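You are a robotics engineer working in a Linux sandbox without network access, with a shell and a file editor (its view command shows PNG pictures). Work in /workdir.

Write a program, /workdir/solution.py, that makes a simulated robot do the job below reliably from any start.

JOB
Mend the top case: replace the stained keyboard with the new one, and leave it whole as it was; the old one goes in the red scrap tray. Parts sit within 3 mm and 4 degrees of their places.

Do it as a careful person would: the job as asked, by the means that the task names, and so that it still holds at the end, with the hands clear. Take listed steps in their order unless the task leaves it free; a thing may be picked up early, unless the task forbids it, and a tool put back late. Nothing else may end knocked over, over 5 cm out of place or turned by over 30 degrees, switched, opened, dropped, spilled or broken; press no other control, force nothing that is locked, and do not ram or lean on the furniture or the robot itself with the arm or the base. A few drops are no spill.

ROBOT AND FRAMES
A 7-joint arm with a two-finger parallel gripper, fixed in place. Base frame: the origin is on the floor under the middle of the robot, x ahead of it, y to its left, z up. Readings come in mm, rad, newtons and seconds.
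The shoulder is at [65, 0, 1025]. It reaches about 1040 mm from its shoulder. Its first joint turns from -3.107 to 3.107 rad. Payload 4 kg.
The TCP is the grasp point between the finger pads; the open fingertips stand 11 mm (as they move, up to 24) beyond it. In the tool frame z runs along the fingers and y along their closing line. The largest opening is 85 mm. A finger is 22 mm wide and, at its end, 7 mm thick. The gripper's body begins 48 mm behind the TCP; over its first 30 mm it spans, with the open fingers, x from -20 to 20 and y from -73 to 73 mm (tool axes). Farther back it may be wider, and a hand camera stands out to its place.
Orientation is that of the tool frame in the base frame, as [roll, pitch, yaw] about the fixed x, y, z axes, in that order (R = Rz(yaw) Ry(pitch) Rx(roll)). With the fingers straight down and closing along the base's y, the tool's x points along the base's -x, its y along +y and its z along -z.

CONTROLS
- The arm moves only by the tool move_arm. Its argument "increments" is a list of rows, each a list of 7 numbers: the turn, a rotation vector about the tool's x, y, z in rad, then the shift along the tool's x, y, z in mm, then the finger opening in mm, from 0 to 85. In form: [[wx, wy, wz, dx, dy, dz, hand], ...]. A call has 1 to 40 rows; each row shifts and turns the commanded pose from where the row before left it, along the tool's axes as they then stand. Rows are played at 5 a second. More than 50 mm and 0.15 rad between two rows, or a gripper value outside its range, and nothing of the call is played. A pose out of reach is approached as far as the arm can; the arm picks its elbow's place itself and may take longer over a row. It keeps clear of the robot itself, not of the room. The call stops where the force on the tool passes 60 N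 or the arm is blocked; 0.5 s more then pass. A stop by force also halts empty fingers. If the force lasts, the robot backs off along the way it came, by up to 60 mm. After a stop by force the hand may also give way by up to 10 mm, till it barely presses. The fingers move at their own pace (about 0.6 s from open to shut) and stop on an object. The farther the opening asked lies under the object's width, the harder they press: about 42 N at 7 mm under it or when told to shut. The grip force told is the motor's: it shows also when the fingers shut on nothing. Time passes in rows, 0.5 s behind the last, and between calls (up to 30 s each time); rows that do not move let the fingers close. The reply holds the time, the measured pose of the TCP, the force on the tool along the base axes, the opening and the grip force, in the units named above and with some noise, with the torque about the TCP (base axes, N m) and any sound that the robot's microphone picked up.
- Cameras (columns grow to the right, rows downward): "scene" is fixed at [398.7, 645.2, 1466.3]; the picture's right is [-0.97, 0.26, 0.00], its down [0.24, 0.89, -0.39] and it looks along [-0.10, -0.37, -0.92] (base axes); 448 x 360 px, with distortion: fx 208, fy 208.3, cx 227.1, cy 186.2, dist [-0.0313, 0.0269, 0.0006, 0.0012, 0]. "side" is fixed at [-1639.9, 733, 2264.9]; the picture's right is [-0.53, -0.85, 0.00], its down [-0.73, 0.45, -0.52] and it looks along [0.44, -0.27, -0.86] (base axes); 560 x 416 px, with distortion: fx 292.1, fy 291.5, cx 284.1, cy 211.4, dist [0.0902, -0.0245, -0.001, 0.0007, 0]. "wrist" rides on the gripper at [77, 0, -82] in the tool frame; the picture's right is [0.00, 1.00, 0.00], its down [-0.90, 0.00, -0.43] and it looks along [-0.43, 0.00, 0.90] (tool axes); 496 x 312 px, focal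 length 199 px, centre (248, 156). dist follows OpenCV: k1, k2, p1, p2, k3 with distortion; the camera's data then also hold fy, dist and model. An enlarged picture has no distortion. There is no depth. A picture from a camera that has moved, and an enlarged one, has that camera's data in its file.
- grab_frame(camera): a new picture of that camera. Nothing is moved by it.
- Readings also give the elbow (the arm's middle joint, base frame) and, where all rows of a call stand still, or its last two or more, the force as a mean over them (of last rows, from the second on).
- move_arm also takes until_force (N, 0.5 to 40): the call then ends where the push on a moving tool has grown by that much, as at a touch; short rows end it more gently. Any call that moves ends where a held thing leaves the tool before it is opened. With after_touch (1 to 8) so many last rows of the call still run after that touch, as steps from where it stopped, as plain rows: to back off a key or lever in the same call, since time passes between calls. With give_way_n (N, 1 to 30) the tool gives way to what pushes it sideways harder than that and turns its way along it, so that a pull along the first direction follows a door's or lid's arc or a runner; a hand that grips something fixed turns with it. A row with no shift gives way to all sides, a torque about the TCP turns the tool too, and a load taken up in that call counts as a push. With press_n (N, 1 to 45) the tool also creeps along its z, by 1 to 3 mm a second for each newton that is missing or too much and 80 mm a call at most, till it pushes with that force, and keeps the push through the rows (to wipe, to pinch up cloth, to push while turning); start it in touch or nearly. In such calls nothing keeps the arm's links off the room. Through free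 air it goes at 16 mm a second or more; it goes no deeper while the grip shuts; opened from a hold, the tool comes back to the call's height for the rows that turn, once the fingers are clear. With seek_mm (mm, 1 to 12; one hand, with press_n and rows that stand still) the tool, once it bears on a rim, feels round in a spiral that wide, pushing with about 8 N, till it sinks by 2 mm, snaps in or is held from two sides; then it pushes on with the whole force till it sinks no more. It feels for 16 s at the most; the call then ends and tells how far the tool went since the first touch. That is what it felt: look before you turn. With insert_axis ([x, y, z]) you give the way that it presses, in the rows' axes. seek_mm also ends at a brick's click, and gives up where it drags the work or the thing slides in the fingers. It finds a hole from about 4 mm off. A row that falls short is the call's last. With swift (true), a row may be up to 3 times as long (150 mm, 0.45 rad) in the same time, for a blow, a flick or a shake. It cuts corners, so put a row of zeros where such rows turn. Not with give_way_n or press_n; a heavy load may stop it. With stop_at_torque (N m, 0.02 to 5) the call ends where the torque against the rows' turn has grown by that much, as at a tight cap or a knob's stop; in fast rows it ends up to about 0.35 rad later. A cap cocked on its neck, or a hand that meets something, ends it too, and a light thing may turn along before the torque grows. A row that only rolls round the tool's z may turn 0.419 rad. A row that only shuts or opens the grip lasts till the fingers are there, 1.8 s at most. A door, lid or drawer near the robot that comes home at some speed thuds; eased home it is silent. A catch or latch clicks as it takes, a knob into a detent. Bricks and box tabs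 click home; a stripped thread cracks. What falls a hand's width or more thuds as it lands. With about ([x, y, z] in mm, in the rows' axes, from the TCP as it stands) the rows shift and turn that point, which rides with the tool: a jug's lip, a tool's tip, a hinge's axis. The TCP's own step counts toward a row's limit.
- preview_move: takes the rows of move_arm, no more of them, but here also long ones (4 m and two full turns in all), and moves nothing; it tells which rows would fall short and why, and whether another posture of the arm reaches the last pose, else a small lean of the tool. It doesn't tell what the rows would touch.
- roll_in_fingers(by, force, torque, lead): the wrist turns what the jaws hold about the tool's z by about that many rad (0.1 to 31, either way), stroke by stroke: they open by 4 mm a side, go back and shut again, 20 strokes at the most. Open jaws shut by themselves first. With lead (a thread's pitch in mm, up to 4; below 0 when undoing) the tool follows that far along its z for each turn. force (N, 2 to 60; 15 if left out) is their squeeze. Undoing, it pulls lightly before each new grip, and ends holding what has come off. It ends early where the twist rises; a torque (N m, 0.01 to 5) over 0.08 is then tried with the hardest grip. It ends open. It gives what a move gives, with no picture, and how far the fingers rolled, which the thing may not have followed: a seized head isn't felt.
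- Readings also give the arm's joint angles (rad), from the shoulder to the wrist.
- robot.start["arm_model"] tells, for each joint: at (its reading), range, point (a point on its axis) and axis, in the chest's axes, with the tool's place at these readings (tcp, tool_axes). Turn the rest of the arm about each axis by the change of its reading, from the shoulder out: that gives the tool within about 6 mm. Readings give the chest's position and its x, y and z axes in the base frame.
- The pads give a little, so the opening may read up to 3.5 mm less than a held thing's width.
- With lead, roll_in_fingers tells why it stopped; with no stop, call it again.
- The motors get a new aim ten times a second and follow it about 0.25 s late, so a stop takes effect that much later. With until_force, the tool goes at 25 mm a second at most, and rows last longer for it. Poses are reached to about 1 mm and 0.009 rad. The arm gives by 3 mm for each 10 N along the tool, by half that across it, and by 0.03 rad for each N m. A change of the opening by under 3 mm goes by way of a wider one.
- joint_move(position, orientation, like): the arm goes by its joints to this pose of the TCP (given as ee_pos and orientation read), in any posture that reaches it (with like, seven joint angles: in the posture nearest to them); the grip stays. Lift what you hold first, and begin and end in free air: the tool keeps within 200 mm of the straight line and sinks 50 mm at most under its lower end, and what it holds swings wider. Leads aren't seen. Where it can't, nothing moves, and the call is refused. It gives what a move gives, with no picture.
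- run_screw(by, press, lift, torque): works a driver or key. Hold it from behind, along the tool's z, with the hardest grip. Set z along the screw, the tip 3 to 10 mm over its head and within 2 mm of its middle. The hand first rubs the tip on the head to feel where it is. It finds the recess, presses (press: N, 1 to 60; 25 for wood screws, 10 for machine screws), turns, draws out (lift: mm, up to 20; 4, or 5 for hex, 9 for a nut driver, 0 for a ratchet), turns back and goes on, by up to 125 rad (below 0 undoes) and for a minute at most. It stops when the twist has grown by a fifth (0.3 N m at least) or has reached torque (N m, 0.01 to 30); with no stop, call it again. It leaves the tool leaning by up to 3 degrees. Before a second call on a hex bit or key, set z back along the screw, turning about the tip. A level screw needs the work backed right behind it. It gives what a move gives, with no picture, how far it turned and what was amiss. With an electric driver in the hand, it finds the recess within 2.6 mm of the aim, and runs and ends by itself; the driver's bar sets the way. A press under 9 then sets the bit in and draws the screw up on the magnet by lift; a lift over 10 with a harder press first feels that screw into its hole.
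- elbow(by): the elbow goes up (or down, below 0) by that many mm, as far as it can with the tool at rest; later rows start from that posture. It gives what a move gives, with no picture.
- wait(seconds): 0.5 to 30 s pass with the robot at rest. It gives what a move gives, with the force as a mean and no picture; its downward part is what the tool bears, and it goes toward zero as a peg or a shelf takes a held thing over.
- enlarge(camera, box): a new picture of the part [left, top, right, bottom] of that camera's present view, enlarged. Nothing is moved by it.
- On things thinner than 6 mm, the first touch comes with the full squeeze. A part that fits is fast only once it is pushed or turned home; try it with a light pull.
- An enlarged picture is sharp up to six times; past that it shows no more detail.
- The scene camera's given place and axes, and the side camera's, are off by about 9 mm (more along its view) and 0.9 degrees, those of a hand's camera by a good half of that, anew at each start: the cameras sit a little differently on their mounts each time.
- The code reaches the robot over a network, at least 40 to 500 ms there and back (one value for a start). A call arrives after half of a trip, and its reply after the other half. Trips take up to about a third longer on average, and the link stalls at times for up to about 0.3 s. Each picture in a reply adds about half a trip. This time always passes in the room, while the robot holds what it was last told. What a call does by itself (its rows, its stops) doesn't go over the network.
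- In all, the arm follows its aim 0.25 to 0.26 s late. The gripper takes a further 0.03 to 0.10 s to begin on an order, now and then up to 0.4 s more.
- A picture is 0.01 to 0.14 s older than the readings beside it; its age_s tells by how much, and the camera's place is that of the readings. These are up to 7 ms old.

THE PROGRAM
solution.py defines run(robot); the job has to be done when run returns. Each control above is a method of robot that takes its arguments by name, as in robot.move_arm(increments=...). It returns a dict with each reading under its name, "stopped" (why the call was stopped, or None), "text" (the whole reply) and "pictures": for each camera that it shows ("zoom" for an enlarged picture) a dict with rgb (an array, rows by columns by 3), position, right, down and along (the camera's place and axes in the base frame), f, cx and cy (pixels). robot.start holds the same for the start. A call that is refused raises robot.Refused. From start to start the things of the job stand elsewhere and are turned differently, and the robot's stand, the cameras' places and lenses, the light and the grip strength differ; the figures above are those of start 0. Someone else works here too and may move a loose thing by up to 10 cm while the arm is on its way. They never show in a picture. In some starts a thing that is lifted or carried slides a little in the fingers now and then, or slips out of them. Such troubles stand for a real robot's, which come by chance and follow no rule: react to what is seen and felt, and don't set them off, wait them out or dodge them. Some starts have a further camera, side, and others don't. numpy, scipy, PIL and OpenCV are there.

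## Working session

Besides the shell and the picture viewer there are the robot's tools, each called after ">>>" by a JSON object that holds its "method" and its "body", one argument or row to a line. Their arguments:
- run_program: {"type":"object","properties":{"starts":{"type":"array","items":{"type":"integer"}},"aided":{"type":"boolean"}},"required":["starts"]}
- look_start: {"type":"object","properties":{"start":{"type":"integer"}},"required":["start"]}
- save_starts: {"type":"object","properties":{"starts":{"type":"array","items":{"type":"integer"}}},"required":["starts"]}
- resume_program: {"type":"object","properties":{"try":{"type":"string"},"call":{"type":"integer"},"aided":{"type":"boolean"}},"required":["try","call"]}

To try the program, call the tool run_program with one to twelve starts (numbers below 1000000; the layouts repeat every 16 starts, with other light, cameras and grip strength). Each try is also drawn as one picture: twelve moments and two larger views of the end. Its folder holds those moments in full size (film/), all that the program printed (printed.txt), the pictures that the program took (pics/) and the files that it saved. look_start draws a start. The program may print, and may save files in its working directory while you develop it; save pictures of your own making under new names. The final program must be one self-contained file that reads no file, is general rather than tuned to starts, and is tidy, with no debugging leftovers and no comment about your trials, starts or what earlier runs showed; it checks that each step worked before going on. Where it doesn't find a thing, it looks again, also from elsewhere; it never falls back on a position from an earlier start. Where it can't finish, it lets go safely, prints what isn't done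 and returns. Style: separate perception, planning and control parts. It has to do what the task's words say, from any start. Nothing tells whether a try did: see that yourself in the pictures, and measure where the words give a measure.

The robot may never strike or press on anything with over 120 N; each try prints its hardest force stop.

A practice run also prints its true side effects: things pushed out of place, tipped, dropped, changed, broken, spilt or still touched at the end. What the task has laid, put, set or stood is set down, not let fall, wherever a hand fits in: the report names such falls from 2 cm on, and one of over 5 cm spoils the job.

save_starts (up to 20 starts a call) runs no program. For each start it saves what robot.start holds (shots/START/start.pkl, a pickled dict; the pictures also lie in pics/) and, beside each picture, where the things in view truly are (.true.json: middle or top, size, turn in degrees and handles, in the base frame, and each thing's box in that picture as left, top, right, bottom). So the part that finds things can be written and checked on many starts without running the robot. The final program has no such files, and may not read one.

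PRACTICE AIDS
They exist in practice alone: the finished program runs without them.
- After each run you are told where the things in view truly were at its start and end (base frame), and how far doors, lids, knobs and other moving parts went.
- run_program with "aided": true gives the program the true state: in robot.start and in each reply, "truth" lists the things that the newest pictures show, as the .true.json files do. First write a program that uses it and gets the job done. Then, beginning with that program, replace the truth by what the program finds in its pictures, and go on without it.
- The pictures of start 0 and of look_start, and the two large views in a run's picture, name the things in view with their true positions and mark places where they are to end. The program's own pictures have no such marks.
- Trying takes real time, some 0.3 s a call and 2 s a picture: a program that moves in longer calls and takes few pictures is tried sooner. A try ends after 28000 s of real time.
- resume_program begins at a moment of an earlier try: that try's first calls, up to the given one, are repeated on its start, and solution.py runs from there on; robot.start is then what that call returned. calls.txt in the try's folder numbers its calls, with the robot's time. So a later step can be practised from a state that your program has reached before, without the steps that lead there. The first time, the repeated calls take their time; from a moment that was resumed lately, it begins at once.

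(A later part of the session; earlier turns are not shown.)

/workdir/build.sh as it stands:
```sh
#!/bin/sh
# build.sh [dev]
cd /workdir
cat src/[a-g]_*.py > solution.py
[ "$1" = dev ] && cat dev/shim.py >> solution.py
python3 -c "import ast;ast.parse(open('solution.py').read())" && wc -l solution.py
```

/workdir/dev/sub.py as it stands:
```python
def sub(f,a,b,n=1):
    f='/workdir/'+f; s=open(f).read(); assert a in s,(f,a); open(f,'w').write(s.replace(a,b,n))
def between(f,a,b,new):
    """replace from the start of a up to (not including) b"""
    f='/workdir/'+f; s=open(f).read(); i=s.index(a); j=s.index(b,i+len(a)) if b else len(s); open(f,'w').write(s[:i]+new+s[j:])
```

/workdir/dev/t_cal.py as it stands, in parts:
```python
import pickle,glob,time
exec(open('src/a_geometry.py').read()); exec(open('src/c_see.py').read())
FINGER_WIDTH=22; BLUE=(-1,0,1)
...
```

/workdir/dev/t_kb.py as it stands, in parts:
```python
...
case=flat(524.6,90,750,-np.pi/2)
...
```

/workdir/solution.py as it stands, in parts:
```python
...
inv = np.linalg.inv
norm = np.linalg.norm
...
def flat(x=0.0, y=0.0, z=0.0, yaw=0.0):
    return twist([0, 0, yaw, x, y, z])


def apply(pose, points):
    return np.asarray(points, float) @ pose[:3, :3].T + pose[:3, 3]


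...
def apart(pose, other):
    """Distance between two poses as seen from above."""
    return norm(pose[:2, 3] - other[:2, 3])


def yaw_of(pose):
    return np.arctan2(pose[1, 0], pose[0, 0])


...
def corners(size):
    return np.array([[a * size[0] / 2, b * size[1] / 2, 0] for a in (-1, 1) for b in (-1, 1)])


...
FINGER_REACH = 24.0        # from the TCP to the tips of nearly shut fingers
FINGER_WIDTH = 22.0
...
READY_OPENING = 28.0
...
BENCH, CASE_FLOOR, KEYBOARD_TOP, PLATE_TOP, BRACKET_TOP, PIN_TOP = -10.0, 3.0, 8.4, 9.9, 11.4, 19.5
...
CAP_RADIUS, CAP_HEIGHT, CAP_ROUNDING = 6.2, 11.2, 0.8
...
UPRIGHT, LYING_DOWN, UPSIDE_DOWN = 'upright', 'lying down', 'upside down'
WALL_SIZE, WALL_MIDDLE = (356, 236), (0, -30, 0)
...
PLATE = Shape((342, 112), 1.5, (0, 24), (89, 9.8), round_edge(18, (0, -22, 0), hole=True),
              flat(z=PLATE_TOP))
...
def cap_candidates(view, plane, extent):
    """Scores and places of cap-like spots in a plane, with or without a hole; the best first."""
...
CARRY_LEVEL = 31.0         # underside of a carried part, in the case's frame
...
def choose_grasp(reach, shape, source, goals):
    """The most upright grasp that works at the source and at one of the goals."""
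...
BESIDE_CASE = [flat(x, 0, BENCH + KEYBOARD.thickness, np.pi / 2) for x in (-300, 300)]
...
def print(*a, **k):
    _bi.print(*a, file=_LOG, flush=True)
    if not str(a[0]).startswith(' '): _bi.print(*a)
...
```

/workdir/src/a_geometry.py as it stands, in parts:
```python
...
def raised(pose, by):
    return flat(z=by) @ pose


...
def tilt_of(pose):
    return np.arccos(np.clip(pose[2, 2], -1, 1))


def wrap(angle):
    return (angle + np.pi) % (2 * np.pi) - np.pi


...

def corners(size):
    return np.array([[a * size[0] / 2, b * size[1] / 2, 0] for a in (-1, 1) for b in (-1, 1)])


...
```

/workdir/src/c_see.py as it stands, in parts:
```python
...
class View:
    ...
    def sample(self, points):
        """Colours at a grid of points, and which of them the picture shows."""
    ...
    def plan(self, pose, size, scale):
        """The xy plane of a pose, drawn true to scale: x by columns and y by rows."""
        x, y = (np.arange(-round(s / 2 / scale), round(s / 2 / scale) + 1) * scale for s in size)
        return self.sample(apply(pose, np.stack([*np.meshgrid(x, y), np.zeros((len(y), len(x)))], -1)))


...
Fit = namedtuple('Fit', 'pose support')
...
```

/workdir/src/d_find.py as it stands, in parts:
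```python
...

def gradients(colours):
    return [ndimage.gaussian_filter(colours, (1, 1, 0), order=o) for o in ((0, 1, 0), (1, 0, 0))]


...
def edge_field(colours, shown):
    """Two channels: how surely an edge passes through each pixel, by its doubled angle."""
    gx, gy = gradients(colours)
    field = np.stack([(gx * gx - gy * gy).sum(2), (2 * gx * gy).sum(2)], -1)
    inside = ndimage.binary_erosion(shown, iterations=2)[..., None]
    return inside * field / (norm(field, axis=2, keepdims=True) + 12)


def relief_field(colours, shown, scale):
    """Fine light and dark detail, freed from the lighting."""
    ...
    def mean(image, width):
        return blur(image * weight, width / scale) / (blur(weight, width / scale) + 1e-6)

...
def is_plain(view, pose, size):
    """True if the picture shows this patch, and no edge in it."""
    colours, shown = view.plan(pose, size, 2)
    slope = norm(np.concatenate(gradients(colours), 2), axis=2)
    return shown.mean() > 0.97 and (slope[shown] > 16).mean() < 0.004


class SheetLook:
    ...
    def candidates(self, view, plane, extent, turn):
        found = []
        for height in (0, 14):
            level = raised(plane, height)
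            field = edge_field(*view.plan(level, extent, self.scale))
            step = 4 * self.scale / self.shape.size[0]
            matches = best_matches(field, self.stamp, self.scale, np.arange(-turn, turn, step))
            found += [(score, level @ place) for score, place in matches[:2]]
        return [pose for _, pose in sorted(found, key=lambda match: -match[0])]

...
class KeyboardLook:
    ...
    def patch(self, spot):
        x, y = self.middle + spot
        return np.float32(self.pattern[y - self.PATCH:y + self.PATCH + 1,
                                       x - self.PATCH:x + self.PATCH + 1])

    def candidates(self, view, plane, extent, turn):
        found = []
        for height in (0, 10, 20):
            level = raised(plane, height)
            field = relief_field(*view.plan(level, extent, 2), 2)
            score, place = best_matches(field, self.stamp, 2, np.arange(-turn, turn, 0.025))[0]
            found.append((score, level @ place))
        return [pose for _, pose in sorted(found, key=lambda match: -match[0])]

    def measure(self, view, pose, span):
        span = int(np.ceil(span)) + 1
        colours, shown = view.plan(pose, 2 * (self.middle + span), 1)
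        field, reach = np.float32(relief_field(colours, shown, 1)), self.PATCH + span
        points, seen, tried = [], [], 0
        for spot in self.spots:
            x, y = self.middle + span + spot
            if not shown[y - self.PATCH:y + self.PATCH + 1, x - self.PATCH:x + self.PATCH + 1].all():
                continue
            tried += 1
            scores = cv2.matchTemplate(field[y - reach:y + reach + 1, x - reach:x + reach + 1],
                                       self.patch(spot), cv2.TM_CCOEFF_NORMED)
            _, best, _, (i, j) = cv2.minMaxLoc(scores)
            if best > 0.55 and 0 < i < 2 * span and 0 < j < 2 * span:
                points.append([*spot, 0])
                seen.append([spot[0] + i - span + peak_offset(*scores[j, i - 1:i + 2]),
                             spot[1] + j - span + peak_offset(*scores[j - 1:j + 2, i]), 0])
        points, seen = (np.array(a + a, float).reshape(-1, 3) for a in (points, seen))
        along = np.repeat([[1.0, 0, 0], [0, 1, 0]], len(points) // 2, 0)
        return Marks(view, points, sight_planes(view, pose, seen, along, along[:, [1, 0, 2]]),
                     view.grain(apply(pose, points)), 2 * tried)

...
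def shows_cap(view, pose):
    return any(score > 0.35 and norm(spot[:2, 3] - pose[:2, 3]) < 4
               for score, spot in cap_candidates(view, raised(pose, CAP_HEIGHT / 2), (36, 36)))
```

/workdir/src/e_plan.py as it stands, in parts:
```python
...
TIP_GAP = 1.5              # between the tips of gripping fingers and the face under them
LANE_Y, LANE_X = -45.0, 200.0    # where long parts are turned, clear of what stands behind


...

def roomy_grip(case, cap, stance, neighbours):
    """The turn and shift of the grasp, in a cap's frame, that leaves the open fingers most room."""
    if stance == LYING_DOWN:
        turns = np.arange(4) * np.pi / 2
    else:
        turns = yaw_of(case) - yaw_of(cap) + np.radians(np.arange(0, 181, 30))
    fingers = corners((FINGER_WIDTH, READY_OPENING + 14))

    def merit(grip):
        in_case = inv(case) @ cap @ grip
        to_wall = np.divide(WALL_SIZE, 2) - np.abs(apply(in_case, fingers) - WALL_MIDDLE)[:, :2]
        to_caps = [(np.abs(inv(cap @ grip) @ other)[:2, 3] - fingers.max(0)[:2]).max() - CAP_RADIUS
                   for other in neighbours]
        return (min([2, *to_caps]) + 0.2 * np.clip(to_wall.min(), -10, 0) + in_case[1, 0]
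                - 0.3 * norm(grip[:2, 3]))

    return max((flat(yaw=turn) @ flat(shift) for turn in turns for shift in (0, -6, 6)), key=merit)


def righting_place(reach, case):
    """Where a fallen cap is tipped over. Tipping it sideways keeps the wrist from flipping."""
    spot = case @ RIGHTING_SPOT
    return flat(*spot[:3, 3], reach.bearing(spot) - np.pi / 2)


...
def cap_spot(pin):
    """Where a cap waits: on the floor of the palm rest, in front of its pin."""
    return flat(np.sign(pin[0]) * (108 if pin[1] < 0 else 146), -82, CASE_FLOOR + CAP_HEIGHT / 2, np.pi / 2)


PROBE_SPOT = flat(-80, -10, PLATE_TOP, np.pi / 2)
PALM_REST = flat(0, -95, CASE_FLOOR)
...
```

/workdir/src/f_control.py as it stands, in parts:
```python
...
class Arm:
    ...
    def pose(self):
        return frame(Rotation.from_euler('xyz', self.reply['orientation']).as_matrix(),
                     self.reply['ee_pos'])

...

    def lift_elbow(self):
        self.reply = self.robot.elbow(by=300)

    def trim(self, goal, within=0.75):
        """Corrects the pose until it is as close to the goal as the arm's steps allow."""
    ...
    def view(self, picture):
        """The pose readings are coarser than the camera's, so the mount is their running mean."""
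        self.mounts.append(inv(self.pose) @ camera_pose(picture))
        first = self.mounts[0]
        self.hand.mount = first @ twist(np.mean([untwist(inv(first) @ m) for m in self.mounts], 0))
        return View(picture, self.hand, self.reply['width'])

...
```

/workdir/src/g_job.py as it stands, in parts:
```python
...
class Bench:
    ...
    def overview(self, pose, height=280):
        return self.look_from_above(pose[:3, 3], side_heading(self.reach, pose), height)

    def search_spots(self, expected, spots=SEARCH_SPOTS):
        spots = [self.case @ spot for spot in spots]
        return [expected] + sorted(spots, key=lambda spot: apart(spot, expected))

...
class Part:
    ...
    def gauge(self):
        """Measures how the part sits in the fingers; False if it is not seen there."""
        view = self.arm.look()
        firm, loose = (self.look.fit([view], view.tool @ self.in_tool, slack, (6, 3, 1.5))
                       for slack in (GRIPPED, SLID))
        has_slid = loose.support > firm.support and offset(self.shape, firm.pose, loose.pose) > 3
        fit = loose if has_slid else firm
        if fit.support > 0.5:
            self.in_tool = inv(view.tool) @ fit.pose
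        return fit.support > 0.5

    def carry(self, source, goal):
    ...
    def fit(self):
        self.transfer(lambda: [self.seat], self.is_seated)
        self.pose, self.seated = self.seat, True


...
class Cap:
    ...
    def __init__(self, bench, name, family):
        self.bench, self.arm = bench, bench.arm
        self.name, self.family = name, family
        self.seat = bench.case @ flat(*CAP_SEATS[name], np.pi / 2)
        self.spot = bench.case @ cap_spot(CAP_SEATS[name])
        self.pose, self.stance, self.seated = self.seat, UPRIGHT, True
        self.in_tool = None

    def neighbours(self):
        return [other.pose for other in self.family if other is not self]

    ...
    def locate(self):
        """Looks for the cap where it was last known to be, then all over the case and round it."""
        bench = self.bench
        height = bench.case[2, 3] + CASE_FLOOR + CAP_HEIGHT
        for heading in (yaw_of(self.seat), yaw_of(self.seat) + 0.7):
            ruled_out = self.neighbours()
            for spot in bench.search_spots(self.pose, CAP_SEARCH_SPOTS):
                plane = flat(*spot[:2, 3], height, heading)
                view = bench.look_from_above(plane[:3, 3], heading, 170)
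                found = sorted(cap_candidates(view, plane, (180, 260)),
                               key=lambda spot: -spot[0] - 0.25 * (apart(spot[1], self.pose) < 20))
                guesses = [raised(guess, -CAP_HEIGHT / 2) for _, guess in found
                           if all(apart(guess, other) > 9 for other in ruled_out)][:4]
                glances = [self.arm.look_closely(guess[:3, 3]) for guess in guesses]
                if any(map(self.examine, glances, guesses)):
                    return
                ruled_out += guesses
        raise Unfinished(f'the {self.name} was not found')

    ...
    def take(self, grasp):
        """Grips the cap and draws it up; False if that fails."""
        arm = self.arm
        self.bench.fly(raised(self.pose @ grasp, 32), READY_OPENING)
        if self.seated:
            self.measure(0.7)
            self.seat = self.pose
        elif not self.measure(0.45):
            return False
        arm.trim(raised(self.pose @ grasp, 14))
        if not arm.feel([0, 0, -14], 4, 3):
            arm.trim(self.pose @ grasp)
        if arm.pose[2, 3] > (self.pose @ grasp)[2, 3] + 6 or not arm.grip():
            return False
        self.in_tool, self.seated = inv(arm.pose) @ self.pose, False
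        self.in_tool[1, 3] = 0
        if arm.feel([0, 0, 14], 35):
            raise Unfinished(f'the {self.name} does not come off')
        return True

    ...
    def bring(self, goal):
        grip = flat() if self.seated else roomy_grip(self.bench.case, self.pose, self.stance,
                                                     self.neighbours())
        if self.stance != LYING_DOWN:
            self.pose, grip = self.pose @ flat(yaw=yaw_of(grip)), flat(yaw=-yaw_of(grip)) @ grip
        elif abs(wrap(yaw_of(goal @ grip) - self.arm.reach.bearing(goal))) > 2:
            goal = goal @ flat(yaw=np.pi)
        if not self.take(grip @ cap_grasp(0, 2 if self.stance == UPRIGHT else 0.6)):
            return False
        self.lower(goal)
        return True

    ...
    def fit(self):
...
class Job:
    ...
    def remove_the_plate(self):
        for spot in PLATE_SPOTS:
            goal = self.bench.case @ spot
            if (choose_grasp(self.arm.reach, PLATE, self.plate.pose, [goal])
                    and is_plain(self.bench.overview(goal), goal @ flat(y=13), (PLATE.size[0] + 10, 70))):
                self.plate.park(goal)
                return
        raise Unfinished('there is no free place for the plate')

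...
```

```bash
cd /workdir; grep -n "take FAILED" runs/019_start15/log.txt | head -3; awk 'NR>=1' runs/019_start15/log.txt | grep -n "" | sed -n '/take FAILED/{=;q}' ; n=$(grep -n "take FAILED" runs/019_start15/log.txt | head -1 | cut -d: -f1); sed -n "$((n-25)),$((n+25))p" runs/019_start15/log.txt | cut -c1-230; cat dev/x6.py; ls runs/019_start15 | head -5; ls runs
```

```text
88:  take FAILED far left cap
94:  take FAILED far left cap
100:  take FAILED far left cap
88
      #209 t338 {'until_force': 4} tip [151.89 -78.74   5.1 ] F [-0.5, -0.8, -1.2] w 27.8 q [ 0.7  0.8 -0.1  1.6  0.1  0.7 -0. ]  
      #211 t341 {'until_force': 35} tip [152.17 -79.16  19.  ] F [1.0, 0.1, -0.2] w 12.5 q [ 0.7  0.8 -0.1  1.6  0.1  0.8 -0. ]  
      #215 t348 {'until_force': 3} tip [109.11 -79.77   5.4 ] F [-0.1, 0.6, -0.2] w 12.5 q [ 0.8  0.8 -0.1  1.6  0.1  0.7 -0.1] stopped in row 11: the force on the tool changed by as much  
  v73 cap near right cap True 1.00 [108.73 -80.76   8.6 ] y90.00 rp[0. 0.] | true-est xy [0.5 0.1] yaw -1.0 tilt 0 z [753.0, 764.0]
  v74 cap far right cap True 0.92 [163.88  43.94  15.9 ] y90.00 rp[0. 0.] | true-est xy [ 0.4 -0.2] yaw -0.0 tilt 0 z [760.0, 771.0]
      #227 t360 {'until_force': 4} tip [163.57  42.85  11.2 ] F [-0.1, -0.6, 0.1] w 28.4 q [ 0.7  1.  -0.1  1.1  0.1  1.1  0. ]  
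      #230 t364 {'until_force': 35} tip [163.71  44.29  27.4 ] F [-0.9, -0.1, 0.6] w 12.4 q [ 0.7  1.  -0.1  1.1  0.1  1.1  0. ]  ['heard: pop']
DROPPED far right cap
  v79 identify 1.00 upright [158.72 -10.74  14.55] y90.00 rp[0. 0.] | true-est xy [ 0.6 -0.1] yaw 4.0 tilt 0 z [760.0, 771.0]
  v81 identify 0.96 upright [158.8  -10.76  15.6 ] y90.00 rp[0. 0.] | true-est xy [ 0.6 -0. ] yaw 4.0 tilt 0 z [760.0, 771.0]
  located far right cap upright [158.8  -10.76  15.6 ] y90.00 rp[0. 0.] | true-est xy [ 0.6 -0. ] yaw 4.0 tilt 0 z [760.0, 771.0]
  v82 cap far right cap True 1.00 [158.72 -10.67  15.6 ] y90.00 rp[0. 0.] | true-est xy [ 0.6 -0.2] yaw 4.0 tilt 0 z [760.0, 771.0]
      #249 t392 {'until_force': 4} tip [158.68 -10.39  12.  ] F [0.2, 0.4, 0.5] w 28.1 q [ 0.7  0.9  0.   1.4 -0.   0.9  0.1]  
      #251 t395 {'until_force': 35} tip [158.39 -10.96  27.  ] F [0.7, -0.6, 0.0] w 12.6 q [ 0.7  0.9  0.   1.3 -0.   0.9  0.1]  
      #255 t402 {'until_force': 3} tip [146.17 -81.9    4.9 ] F [-0.5, -0.6, -0.2] w 12.6 q [ 0.8  0.8  0.   1.6 -0.   0.7  0. ] stopped in row 10: the force on the tool changed by as much  
  v83 cap far right cap True 1.00 [145.65 -82.17   8.6 ] y90.00 rp[0. 0.] | true-est xy [0.4 0.2] yaw 4.0 tilt 0 z [753.0, 764.0]
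  v84 cap far left cap True 1.00 [-164.16   44.15   17.5 ] y90.00 rp[0. 0.] | true-est xy [ 0.3 -0.1] yaw -0.0 tilt 0 z [762.0, 773.0]
      #264 t412 {'until_force': 4} tip [-163.7    44.14   12.9 ] F [0.0, -0.2, 0.4] w 28.5 q [ 1.2  1.2  0.   0.7 -0.   1.3 -0.4]  
      #266 t416 {'until_force': 35} tip [-163.63   44.07   27.4 ] F [0.0, 1.3, -0.4] w 12.4 q [ 1.2  1.2  0.   0.6 -0.   1.3 -0.4]  ['heard: pop']
DROPPED far left cap
  v89 identify 0.88 lying down [-134.57  -68.5     9.14] y154.10 rp[0. 0.] | true-est xy [-0.  -0.5] yaw -0.1 tilt 90 z [751.0, 767.0]
  v91 identify 0.92 lying down [-134.66  -68.65    9.01] y153.95 rp[0. 0.] | true-est xy [ 0.2 -0.4] yaw 0.0 tilt 90 z [751.0, 767.0]
  located far left cap lying down [-134.66  -68.65    9.01] y153.95 rp[0. 0.] | true-est xy [ 0.2 -0.4] yaw 0.0 tilt 90 z [751.0, 767.0]
  v92 cap far left cap True 0.96 [-134.67  -68.54    9.01] y153.78 rp[0. 0.] | true-est xy [ 0.1 -0.5] yaw 0.2 tilt 90 z [751.0, 767.0]
      #286 t446 {'until_force': 4} tip [-134.05  -68.29   10.8 ] F [-0.2, -0.4, 0.0] w 27.9 q [ 1.3  0.9  0.1  1.3 -0.1  0.9 -0.8] stopped in row 5: the force on the tool changed by as much a 
  take FAILED far left cap
  v97 identify 1.00 lying down [-134.77  -68.53    9.21] y154.18 rp[0. 0.] | true-est xy [ 0.2 -0.6] yaw -0.2 tilt 90 z [751.0, 767.0]
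  v99 identify 0.94 lying down [-134.57  -68.67    8.91] y153.96 rp[0. 0.] | true-est xy [ 0.1 -0.4] yaw -0.0 tilt 90 z [751.0, 767.0]
  located far left cap lying down [-134.57  -68.67    8.91] y153.96 rp[0. 0.] | true-est xy [ 0.1 -0.4] yaw -0.0 tilt 90 z [751.0, 767.0]
  v100 cap far left cap True 1.00 [-134.62  -68.85    8.91] y153.67 rp[0. 0.] | true-est xy [ 0.3 -0.3] yaw 0.3 tilt 90 z [751.0, 767.0]
      #304 t474 {'until_force': 4} tip [-134.57  -68.88   10.7 ] F [0.3, -0.5, 1.7] w 27.9 q [ 1.3  0.9  0.1  1.3 -0.1  0.9 -0.8] stopped in row 5: the force on the tool changed by as much a 
  take FAILED far left cap
  v105 identify 1.00 lying down [-134.66  -68.57    9.49] y154.14 rp[0. 0.] | true-est xy [ 0.1 -0.5] yaw -0.2 tilt 90 z [751.0, 767.0]
  v107 identify 0.99 lying down [-134.64  -68.72    9.34] y154.23 rp[0. 0.] | true-est xy [ 0.2 -0.4] yaw -0.3 tilt 90 z [751.0, 767.0]
  located far left cap lying down [-134.64  -68.72    9.34] y154.23 rp[0. 0.] | true-est xy [ 0.2 -0.4] yaw -0.3 tilt 90 z [751.0, 767.0]
  v108 cap far left cap True 1.00 [-134.71  -68.53    9.34] y153.46 rp[0. 0.] | true-est xy [ 0.1 -0.6] yaw 0.5 tilt 90 z [751.0, 767.0]
      #323 t502 {'until_force': 4} tip [-133.99  -68.47   10.8 ] F [-0.5, -0.1, 0.8] w 28.0 q [ 1.3  0.9  0.1  1.3 -0.1  0.9 -0.8] stopped in row 5: the force on the tool changed by as much a 
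  take FAILED far left cap
  v113 identify 1.00 lying down [-134.75  -68.53    9.5 ] y154.08 rp[0. 0.] | true-est xy [ 0.1 -0.6] yaw -0.1 tilt 90 z [751.0, 767.0]
  v115 identify 1.00 lying down [-134.68  -68.63    9.47] y-25.76 rp[0. 0.] | true-est xy [ 0.2 -0.5] yaw -0.3 tilt 90 z [751.0, 767.0]
  located far left cap lying down [-134.68  -68.63    9.47] y-25.76 rp[0. 0.] | true-est xy [ 0.2 -0.5] yaw -0.3 tilt 90 z [751.0, 767.0]
  v116 cap far left cap True 1.00 [-134.51  -68.27    9.47] y-26.48 rp[0. 0.] | true-est xy [-0.2 -0.6] yaw 0.4 tilt 90 z [751.0, 767.0]
      #341 t528 {'until_force': 4} tip [-134.71  -69.08   10.9 ] F [0.0, -1.0, 1.3] w 28.0 q [ 1.3  0.9  0.1  1.3 -0.1  0.9 -0.8] stopped in row 5: the force on the tool changed by as much a 
  take FAILED far left cap
  v121 identify 1.00 lying down [-134.62  -68.51    9.32] y154.21 rp[0. 0.] | true-est xy [ 0.  -0.5] yaw -0.2 tilt 90 z [751.0, 767.0]
  v123 identify 0.99 lying down [-134.57  -68.66    9.1 ] y154.24 rp[0. 0.] | true-est xy [ 0.1 -0.4] yaw -0.3 tilt 90 z [751.0, 767.0]
  located far left cap lying down [-134.57  -68.66    9.1 ] y154.24 rp[0. 0.] | true-est xy [ 0.1 -0.4] yaw -0.3 tilt 90 z [751.0, 767.0]
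  v124 cap far left cap True 1.00 [-134.75  -68.81    9.1 ] y153.54 rp[0. 0.] | true-est xy [ 0.3 -0.4] yaw 0.4 tilt 90 z [751.0, 767.0]
      #360 t556 {'until_force': 4} tip [-136.08  -68.88   10.8 ] F [0.3, -0.7, 0.7] w 28.2 q [ 1.3  0.9  0.1  1.3 -0.1  0.9 -0.8] stopped in row 5: the force on the tool changed by as much a 
  take FAILED far left cap
  v129 identify 1.00 lying down [-134.7   -68.65    9.99] y154.04 rp[0. 0.] | true-est xy [ 0.2 -0.5] yaw -0.1 tilt 90 z [751.0, 767.0]

def _run(robot):
    job = Job(robot); job.find_the_case(); arm, b = job.arm, job.bench
    def guarded(f):
        try: f()
        except Unfinished as e: print('UNFINISHED', e)
    cap = job.caps[3]; cap.park()
    place = righting_place(arm.reach, b.case); print('PLAN', _incase(place))
    cap.attempt(lambda: cap.bring(place)); cap.locate()
    print('TIP'); cap.stance = UPSIDE_DOWN; cap.attempt(cap.tip_over)
    guarded(cap.locate); guarded(cap.park)
    # a cap let fall on its way
    for cap, where in zip(job.caps[:3], [flat(150,-60,32,np.pi/2), flat(160,-5,32,np.pi/2), flat(-168,-72,32,np.pi/2)]):
        cap.take(cap_grasp()); arm.move(b.case @ where @ twist([0,0.5,0,0,0,0]) @ inv(cap.in_tool)); cap.pose = arm.pose @ cap.in_tool; arm.release()
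        print('DROPPED', cap.name)
        guarded(cap.locate); guarded(cap.park)
    guarded(job.refit_the_caps)
calls.txt
film
film.png
log.txt
pics
002_start1
003_start1
004_start1
005_start1
006_start1
007_start2
008_start2
009_start2
010_start2
011_start2
012_start2
013_start2
014_start2
015_start0
015_start1
015_start2
015_start3
015_start4
015_start5
016_start2
016_start3
017_start10
017_start5
017_start6
017_start7
017_start8
017_start9
018_start15
018_start3
019_start15
019_start3
```

```bash
cd /workdir; cat dev/sub.py; cat > /tmp/e1.py <<'EOF'
import sys; sys.path.insert(0, 'dev')
from sub import *

# ---- planning
between('src/e_plan.py', 'def roomy_grip(', 'def righting_place(', '''def roomy_grips(case, cap, stance, neighbours):
    """Turns and shifts of the grasp in a cap's frame, by the room they leave the open fingers."""
    if stance == LYING_DOWN:
        turns = np.arange(4) * np.pi / 2
    else:
        turns = yaw_of(case) - yaw_of(cap) + np.radians(np.arange(0, 181, 30))
    fingers = corners((FINGER_WIDTH, READY_OPENING + 14))

    def merit(grip):
        in_case = inv(case) @ cap @ grip
        tips = apply(in_case, fingers)
        to_wall = (np.divide(WALL_SIZE, 2) - np.abs(tips - WALL_MIDDLE)[:, :2]).min()
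        to_bay = (np.abs(tips[:, :2]) - np.divide(PLATE.size, 2)).max(1).min() - 2
        to_caps = [(np.abs(inv(cap @ grip) @ other)[:2, 3] - fingers.max(0)[:2]).max() - CAP_RADIUS
                   for other in neighbours]
        needs_depth = stance == LYING_DOWN and abs(grip[0, 0]) > 0.5
        steps = np.clip([to_wall, to_bay], -10, 0).sum() * (0.5 if needs_depth else 0.2)
        return min([2, *to_caps]) + steps + in_case[1, 0] - 0.3 * norm(grip[:2, 3])

    grips = [flat(yaw=turn) @ flat(shift) for turn in turns for shift in (0, -6, 6)]
    return sorted(grips, key=merit, reverse=True)


''')
s = open('src/e_plan.py').read()
i = s.index('PROBE_SPOT = flat(')
consts = s[i:]
s = s[:i].rstrip() + '\n'
anchor = "LANE_Y, LANE_X = -45.0, 200.0    # where long parts are turned, clear of what stands behind\n"
s = s.replace(anchor, anchor + '\n' + consts.rstrip() + '\n')
open('src/e_plan.py', 'w').write(s)
sub('src/e_plan.py', '''    return flat(np.sign(pin[0]) * (108 if pin[1] < 0 else 146), -82, CASE_FLOOR + CAP_HEIGHT / 2, np.pi / 2)
''', '''    x = np.sign(pin[0]) * (108 if pin[1] < 0 else 146)
    return flat(x, -82, CASE_FLOOR + CAP_HEIGHT / 2, np.pi / 2)
''')

# ---- control
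sub('src/f_control.py', '''    def lift_elbow(self):
        self.reply = self.robot.elbow(by=300)

''', '')
sub('src/g_job.py', '''        """Measures how the part sits in the fingers; False if it is not seen there."""''',
    '''        """Measures anew how the part sits in the fingers, where the picture shows it."""''')
sub('src/g_job.py', '''            self.in_tool = inv(view.tool) @ fit.pose
        return fit.support > 0.5
''', '''            self.in_tool = inv(view.tool) @ fit.pose
''')
sub('src/g_job.py', '''        self.in_tool = None

    def neighbours''', '''        self.in_tool = None
        self.misses = 0

    def neighbours''')
sub('src/g_job.py', '''        if arm.pose[2, 3] > (self.pose @ grasp)[2, 3] + 6 or not arm.grip():
            return False
        self.in_tool, self.seated = inv(arm.pose) @ self.pose, False
''', '''        depth = CAP_HEIGHT / 2 - apply(inv(self.pose) @ arm.pose, [0, 0, FINGER_REACH])[2]
        if depth < 2.5 or not arm.grip():
            self.misses += 1
            return False
        self.in_tool, self.seated, self.misses = inv(arm.pose) @ self.pose, False, 0
''')
sub('src/g_job.py', '''        grip = flat() if self.seated else roomy_grip(self.bench.case, self.pose, self.stance,
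                                                     self.neighbours())
''', '''        """Takes the cap, in another way after each miss, and lowers it at the goal."""
        grips = roomy_grips(self.bench.case, self.pose, self.stance, self.neighbours())
        grip = flat() if self.seated else grips[self.misses % len(grips)]
''')
sub('src/g_job.py', '''                found = sorted(cap_candidates(view, plane, (180, 260)),
                               key=lambda spot: -spot[0] - 0.25 * (apart(spot[1], self.pose) < 20))
''', '''                found = sorted(cap_candidates(view, plane, (180, 260)), key=promise, reverse=True)
''')
sub('src/g_job.py', '''        height = bench.case[2, 3] + CASE_FLOOR + CAP_HEIGHT
        for heading in''', '''        height = bench.case[2, 3] + CASE_FLOOR + CAP_HEIGHT

        def promise(candidate):
            score, place = candidate
            return score + 0.25 * (apart(place, self.pose) < 20)

        for heading in''')
EOF
python3 /tmp/e1.py; ./build.sh; awk 'length>100 {print FILENAME": "FNR": "$0}' src/*.py; python3 -m pyflakes solution.py 2>&1 | head
```

```text
def sub(f,a,b,n=1):
    f='/workdir/'+f; s=open(f).read(); assert a in s,(f,a); open(f,'w').write(s.replace(a,b,n))
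def between(f,a,b,new):
    """replace from the start of a up to (not including) b"""
    f='/workdir/'+f; s=open(f).read(); i=s.index(a); j=s.index(b,i+len(a)) if b else len(s); open(f,'w').write(s[:i]+new+s[j:])
1534 solution.py
src/c_see.py: 92:         return self.sample(apply(pose, np.stack([*np.meshgrid(x, y), np.zeros((len(y), len(x)))], -1)))
src/d_find.py: 47:     x, y = (np.abs(np.arange(-round(e / 2 / scale), round(e / 2 / scale) + 1)) * scale for e in extent)
src/d_find.py: 202:             if not shown[y - self.PATCH:y + self.PATCH + 1, x - self.PATCH:x + self.PATCH + 1].all():
src/d_find.py: 268:         return Fit(pose, np.mean([s.support * (apart(s.pose, pose) < 1.3) for s in singles])), stance
src/g_job.py: 92:         for spot in self.search_spots(self.case @ BESIDE_CASE[1] if self.tray is None else self.tray):
src/g_job.py: 138:         return apart(self.pose, goal) < tolerance and abs(yaw_of(inv(goal) @ self.pose)) < tolerance / 70
src/g_job.py: 157:         lift = max(CARRY_LEVEL + self.shape.thickness - (inv(self.bench.case) @ self.pose)[2, 3], 14)
src/g_job.py: 265:         """Looks closely from two more sides; if a stray cap is there, it is taken to be this one."""
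src/g_job.py: 470:                     and is_plain(self.bench.overview(goal), goal @ flat(y=13), (PLATE.size[0] + 10, 70))):
python3.13: No module named pyflakes
```

```bash
cd /workdir; cat > /tmp/e2.py <<'EOF'
import sys; sys.path.insert(0, 'dev')
from sub import *
sub('src/a_geometry.py', '''def corners(size):''', '''def ticks(length, scale):
    """Places scale apart over a length, with one of them in its middle."""
    return np.arange(-round(length / 2 / scale), round(length / 2 / scale) + 1) * scale


def corners(size):''')
between('src/c_see.py', '        x, y = (np.arange(-round(s / 2 / scale)', '\n\n# ====', '''        x, y = np.meshgrid(ticks(size[0], scale), ticks(size[1], scale))
        return self.sample(apply(pose, np.stack([x, y, np.zeros_like(x)], -1)))
''')
sub('src/d_find.py', '''    x, y = (np.abs(np.arange(-round(e / 2 / scale), round(e / 2 / scale) + 1)) * scale for e in extent)
''', '''    x, y = (np.abs(ticks(length, scale)) for length in extent)
''')
sub('src/d_find.py', '''            level = raised(plane, height)
            field = edge_field(*view.plan(level, extent, self.scale))''', '''            layer = raised(plane, height)
            field = edge_field(*view.plan(layer, extent, self.scale))''')
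sub('src/d_find.py', '''[(score, level @ place) for score, place in matches[:2]]''', '''[(score, layer @ place) for score, place in matches[:2]]''')
sub('src/d_find.py', '''            level = raised(plane, height)
            field = relief_field(*view.plan(level, extent, 2), 2)''', '''            layer = raised(plane, height)
            field = relief_field(*view.plan(layer, extent, 2), 2)''')
sub('src/d_find.py', '''found.append((score, level @ place))''', '''found.append((score, layer @ place))''')
sub('src/d_find.py', '''        x, y = self.middle + spot
        return np.float32(self.pattern[y - self.PATCH:y + self.PATCH + 1,
                                       x - self.PATCH:x + self.PATCH + 1])
''', '''        return window(self.pattern, self.middle + spot, self.PATCH)
''')
sub('src/d_find.py', '''        field, reach = np.float32(relief_field(colours, shown, 1)), self.PATCH + span
''', '''        field = relief_field(colours, shown, 1)
''')
sub('src/d_find.py', '''            x, y = self.middle + span + spot
            if not shown[y - self.PATCH:y + self.PATCH + 1, x - self.PATCH:x + self.PATCH + 1].all():
                continue
            tried += 1
            scores = cv2.matchTemplate(field[y - reach:y + reach + 1, x - reach:x + reach + 1],
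                                       self.patch(spot), cv2.TM_CCOEFF_NORMED)
''', '''            at = self.middle + span + spot
            if not window(shown, at, self.PATCH).all():
                continue
            tried += 1
            scores = cv2.matchTemplate(window(field, at, self.PATCH + span), self.patch(spot),
                                       cv2.TM_CCOEFF_NORMED)
''')
sub('src/d_find.py', '''def gradients(colours):''', '''def window(image, middle, reach):
    x, y = middle
    return np.float32(image[y - reach:y + reach + 1, x - reach:x + reach + 1])


def gradients(colours):''')
sub('src/d_find.py', '''        return Fit(pose, np.mean([s.support * (apart(s.pose, pose) < 1.3) for s in singles])), stance
''', '''        support = np.mean([single.support * (apart(single.pose, pose) < 1.3) for single in singles])
        return Fit(pose, support), stance
''')
sub('src/d_find.py', '''    return any(score > 0.35 and norm(spot[:2, 3] - pose[:2, 3]) < 4
''', '''    return any(score > 0.35 and apart(spot, pose) < 4
''')
sub('src/g_job.py', '''        for spot in self.search_spots(self.case @ BESIDE_CASE[1] if self.tray is None else self.tray):
''', '''        expected = self.case @ BESIDE_CASE[1] if self.tray is None else self.tray
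        for spot in self.search_spots(expected):
''')
sub('src/g_job.py', '''        return apart(self.pose, goal) < tolerance and abs(yaw_of(inv(goal) @ self.pose)) < tolerance / 70
''', '''        turn = yaw_of(inv(goal) @ self.pose)
        return apart(self.pose, goal) < tolerance and abs(turn) < tolerance / 70
''')
sub('src/g_job.py', '''        lift = max(CARRY_LEVEL + self.shape.thickness - (inv(self.bench.case) @ self.pose)[2, 3], 14)
''', '''        underside = self.pose[2, 3] - self.shape.thickness - self.bench.case[2, 3]
        lift = max(CARRY_LEVEL - underside, 14)
''')
sub('src/g_job.py', '''"""Looks closely from two more sides; if a stray cap is there, it is taken to be this one."""''',
 '''"""Looks closely from two more sides; a stray cap that is there is taken to be this one."""''')
sub('src/g_job.py', '''            goal = self.bench.case @ spot
            if (choose_grasp(self.arm.reach, PLATE, self.plate.pose, [goal])
                    and is_plain(self.bench.overview(goal), goal @ flat(y=13), (PLATE.size[0] + 10, 70))):
''', '''            goal = self.bench.case @ spot
            patch = goal @ flat(y=13), (PLATE.size[0] + 10, 70)
            if (choose_grasp(self.arm.reach, PLATE, self.plate.pose, [goal])
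                    and is_plain(self.bench.overview(goal), *patch)):
''')
EOF
python3 /tmp/e2.py; ./build.sh; awk 'length>100 {print FILENAME": "FNR": "$0}' src/*.py
cat > dev/unused.py <<'EOF'
import ast,re,collections
s=open('/workdir/solution.py').read(); t=ast.parse(s)
names=[]
for n in ast.walk(t):
    if isinstance(n,(ast.FunctionDef,ast.ClassDef)): names.append(n.name)
for n in t.body:
    if isinstance(n,ast.Assign):
        for x in ast.walk(n.targets[0]):
            if isinstance(x,ast.Name): names.append(x.id)
for n in set(names):
    if len(re.findall(r'\b'+n+r'\b',s))<2: print('unused',n)
EOF
python3 dev/unused.py; cat dev/lib.py; cat dev/t_kb.py; cat dev/brief.sh
```

```text
1547 solution.py
unused tilt_of
unused run
import pickle,glob,time,json,os
for f in sorted(glob.glob('/workdir/src/[a-g]_*.py')): exec(compile(open(f).read(),f,'exec'))
np.set_printoptions(suppress=True,precision=3,linewidth=170)
def show(p): return 'xyz %s yaw %.2f rp %s'%(p[:3,3].round(2),np.degrees(yaw_of(p)),np.degrees(untwist(inv(flat(yaw=yaw_of(p)))@p)[:2]).round(2))
def draw(view,marks_pose_list,name,scale=2):
    im=cv2.resize(view.rgb[:,:,::-1].astype(np.uint8),None,fx=scale,fy=scale,interpolation=cv2.INTER_CUBIC)
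    for m,pose in marks_pose_list:
        if not len(m.points): continue
        r=misfit(m,pose)
        for p,e in zip(view.pixels(apply(pose,m.points)),r):
            cv2.circle(im,(int(p[0]*scale*16),int(p[1]*scale*16)),24,(0,255,0) if abs(e)<0.8 else (0,0,255),-1,cv2.LINE_AA,4)
    cv2.imwrite(name,im)
def rundir(run):
    r,_,s=str(run).partition('s'); return f'/workdir/runs/{int(r):03d}_start{s or "*"}'
def rec(run,n):
    d=pickle.load(open(glob.glob(rundir(run)+f'/v{n:03d}.pkl')[0],'rb')); p=dict(d['pic']); p['rgb']=cv2.imdecode(p['rgb'],1)
    h=HandCamera(d['mount']); h.correction=d['corr']; h.doubt=2
    v=View(p,h,d['w']); v.case=d['case']; v.truth=d['truth']; return v
exec(open('/workdir/dev/lib.py').read())
s,c=0.4301,0.9028; M=frame(np.array([[0,1,0],[-c,0,-s],[-s,0,c]]).T,[77,0,-82])
h=HandCamera(M); h.correction=twist([-5.3e-3,-8e-4,5.2e-3,-2.59,2.93,-13.74]); h.doubt=2
def load(n,w=0): return View(pickle.load(open('runs/'+n+'.pkl','rb')),h,w)
case=flat(524.6,90,750,-np.pi/2)
v=load('005_start1/kb0',30); L=KeyboardLook(v,case@KEYBOARD.seat); print(len(L.spots))
cv2.imwrite('/tmp/pat.png',np.clip(128+60*L.pattern,0,255).astype(np.uint8)[::-1])
v=load('005_start1/kb1',12); g=level(case@KEYBOARD.seat,v.tool[2,3]-27.7)
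f=L.fit([v],g,GRIPPED,(6,3,1.5)); print('held',show(inv(g)@f.pose),f.support)
for n,w in [('003_start1/kb',85),('003_start1/left',85),('006_start1/v2',0),('006_start1/v5',0)]:
    v=load(n,w); t=time.time()
    cs=L.candidates(v,case@flat(-300,50,-5),(500,500),np.pi)
    for g in cs:
        f=L.fit([v],g,LYING,(5,2.5,1.5)); print(n,'    cand',show(g),'->',show(f.pose),round(f.support,2))
    print('   ',round(time.time()-t,2))
for n,w in [('003_start1/right',85),('003_start1/top',85),('005_start1/kb2',12)]:
    v=load(n,w); t=time.time(); p=find_tray(v,case@flat(300,0,14)); print(n,p is not None and show(p),time.time()-t)
for n in sorted(glob.glob('runs/006_start1/v?_c?.pkl')):
    v=load(n[5:-4]); k=int(n[-5]); P=[(-164,-44,22.5),(-164,44,22.5),(164,-44,20.9),(164,44,20.9)][k]
    f=fit_pose([v],case@flat(*P),cap_marks,(3,1.5,0.8),np.array([1e-3,1e-3,1e-3,5,5,.2])); print(n,(inv(case@flat(*P))@f.pose)[:3,3].round(2),round(f.support,2))
    draw(v,[(cap_marks(v,f.pose,1),f.pose)],'/tmp/c_%s.png'%n[-9:-4],1)
#!/bin/sh
# brief.sh dir : log without the routine guarded calls
f=/workdir/runs/$1/log.txt; [ -f $f ] || f=/workdir/runs/$1/printed.txt
grep -v "^      #" $f | sed "s/ \+/ /g; s/stained keyboard/old/; s/new keyboard/new/; s/\[{'name.*//" | cut -c1-175
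```

```bash
cd /workdir; python3 - <<'EOF'
import sys; sys.path.insert(0, 'dev')
from sub import *
between('src/a_geometry.py','def tilt_of(','def wrap(','')
EOF
grep -n tilt_of dev/*.py; ./build.sh dev
```

```text
1630 solution.py
```

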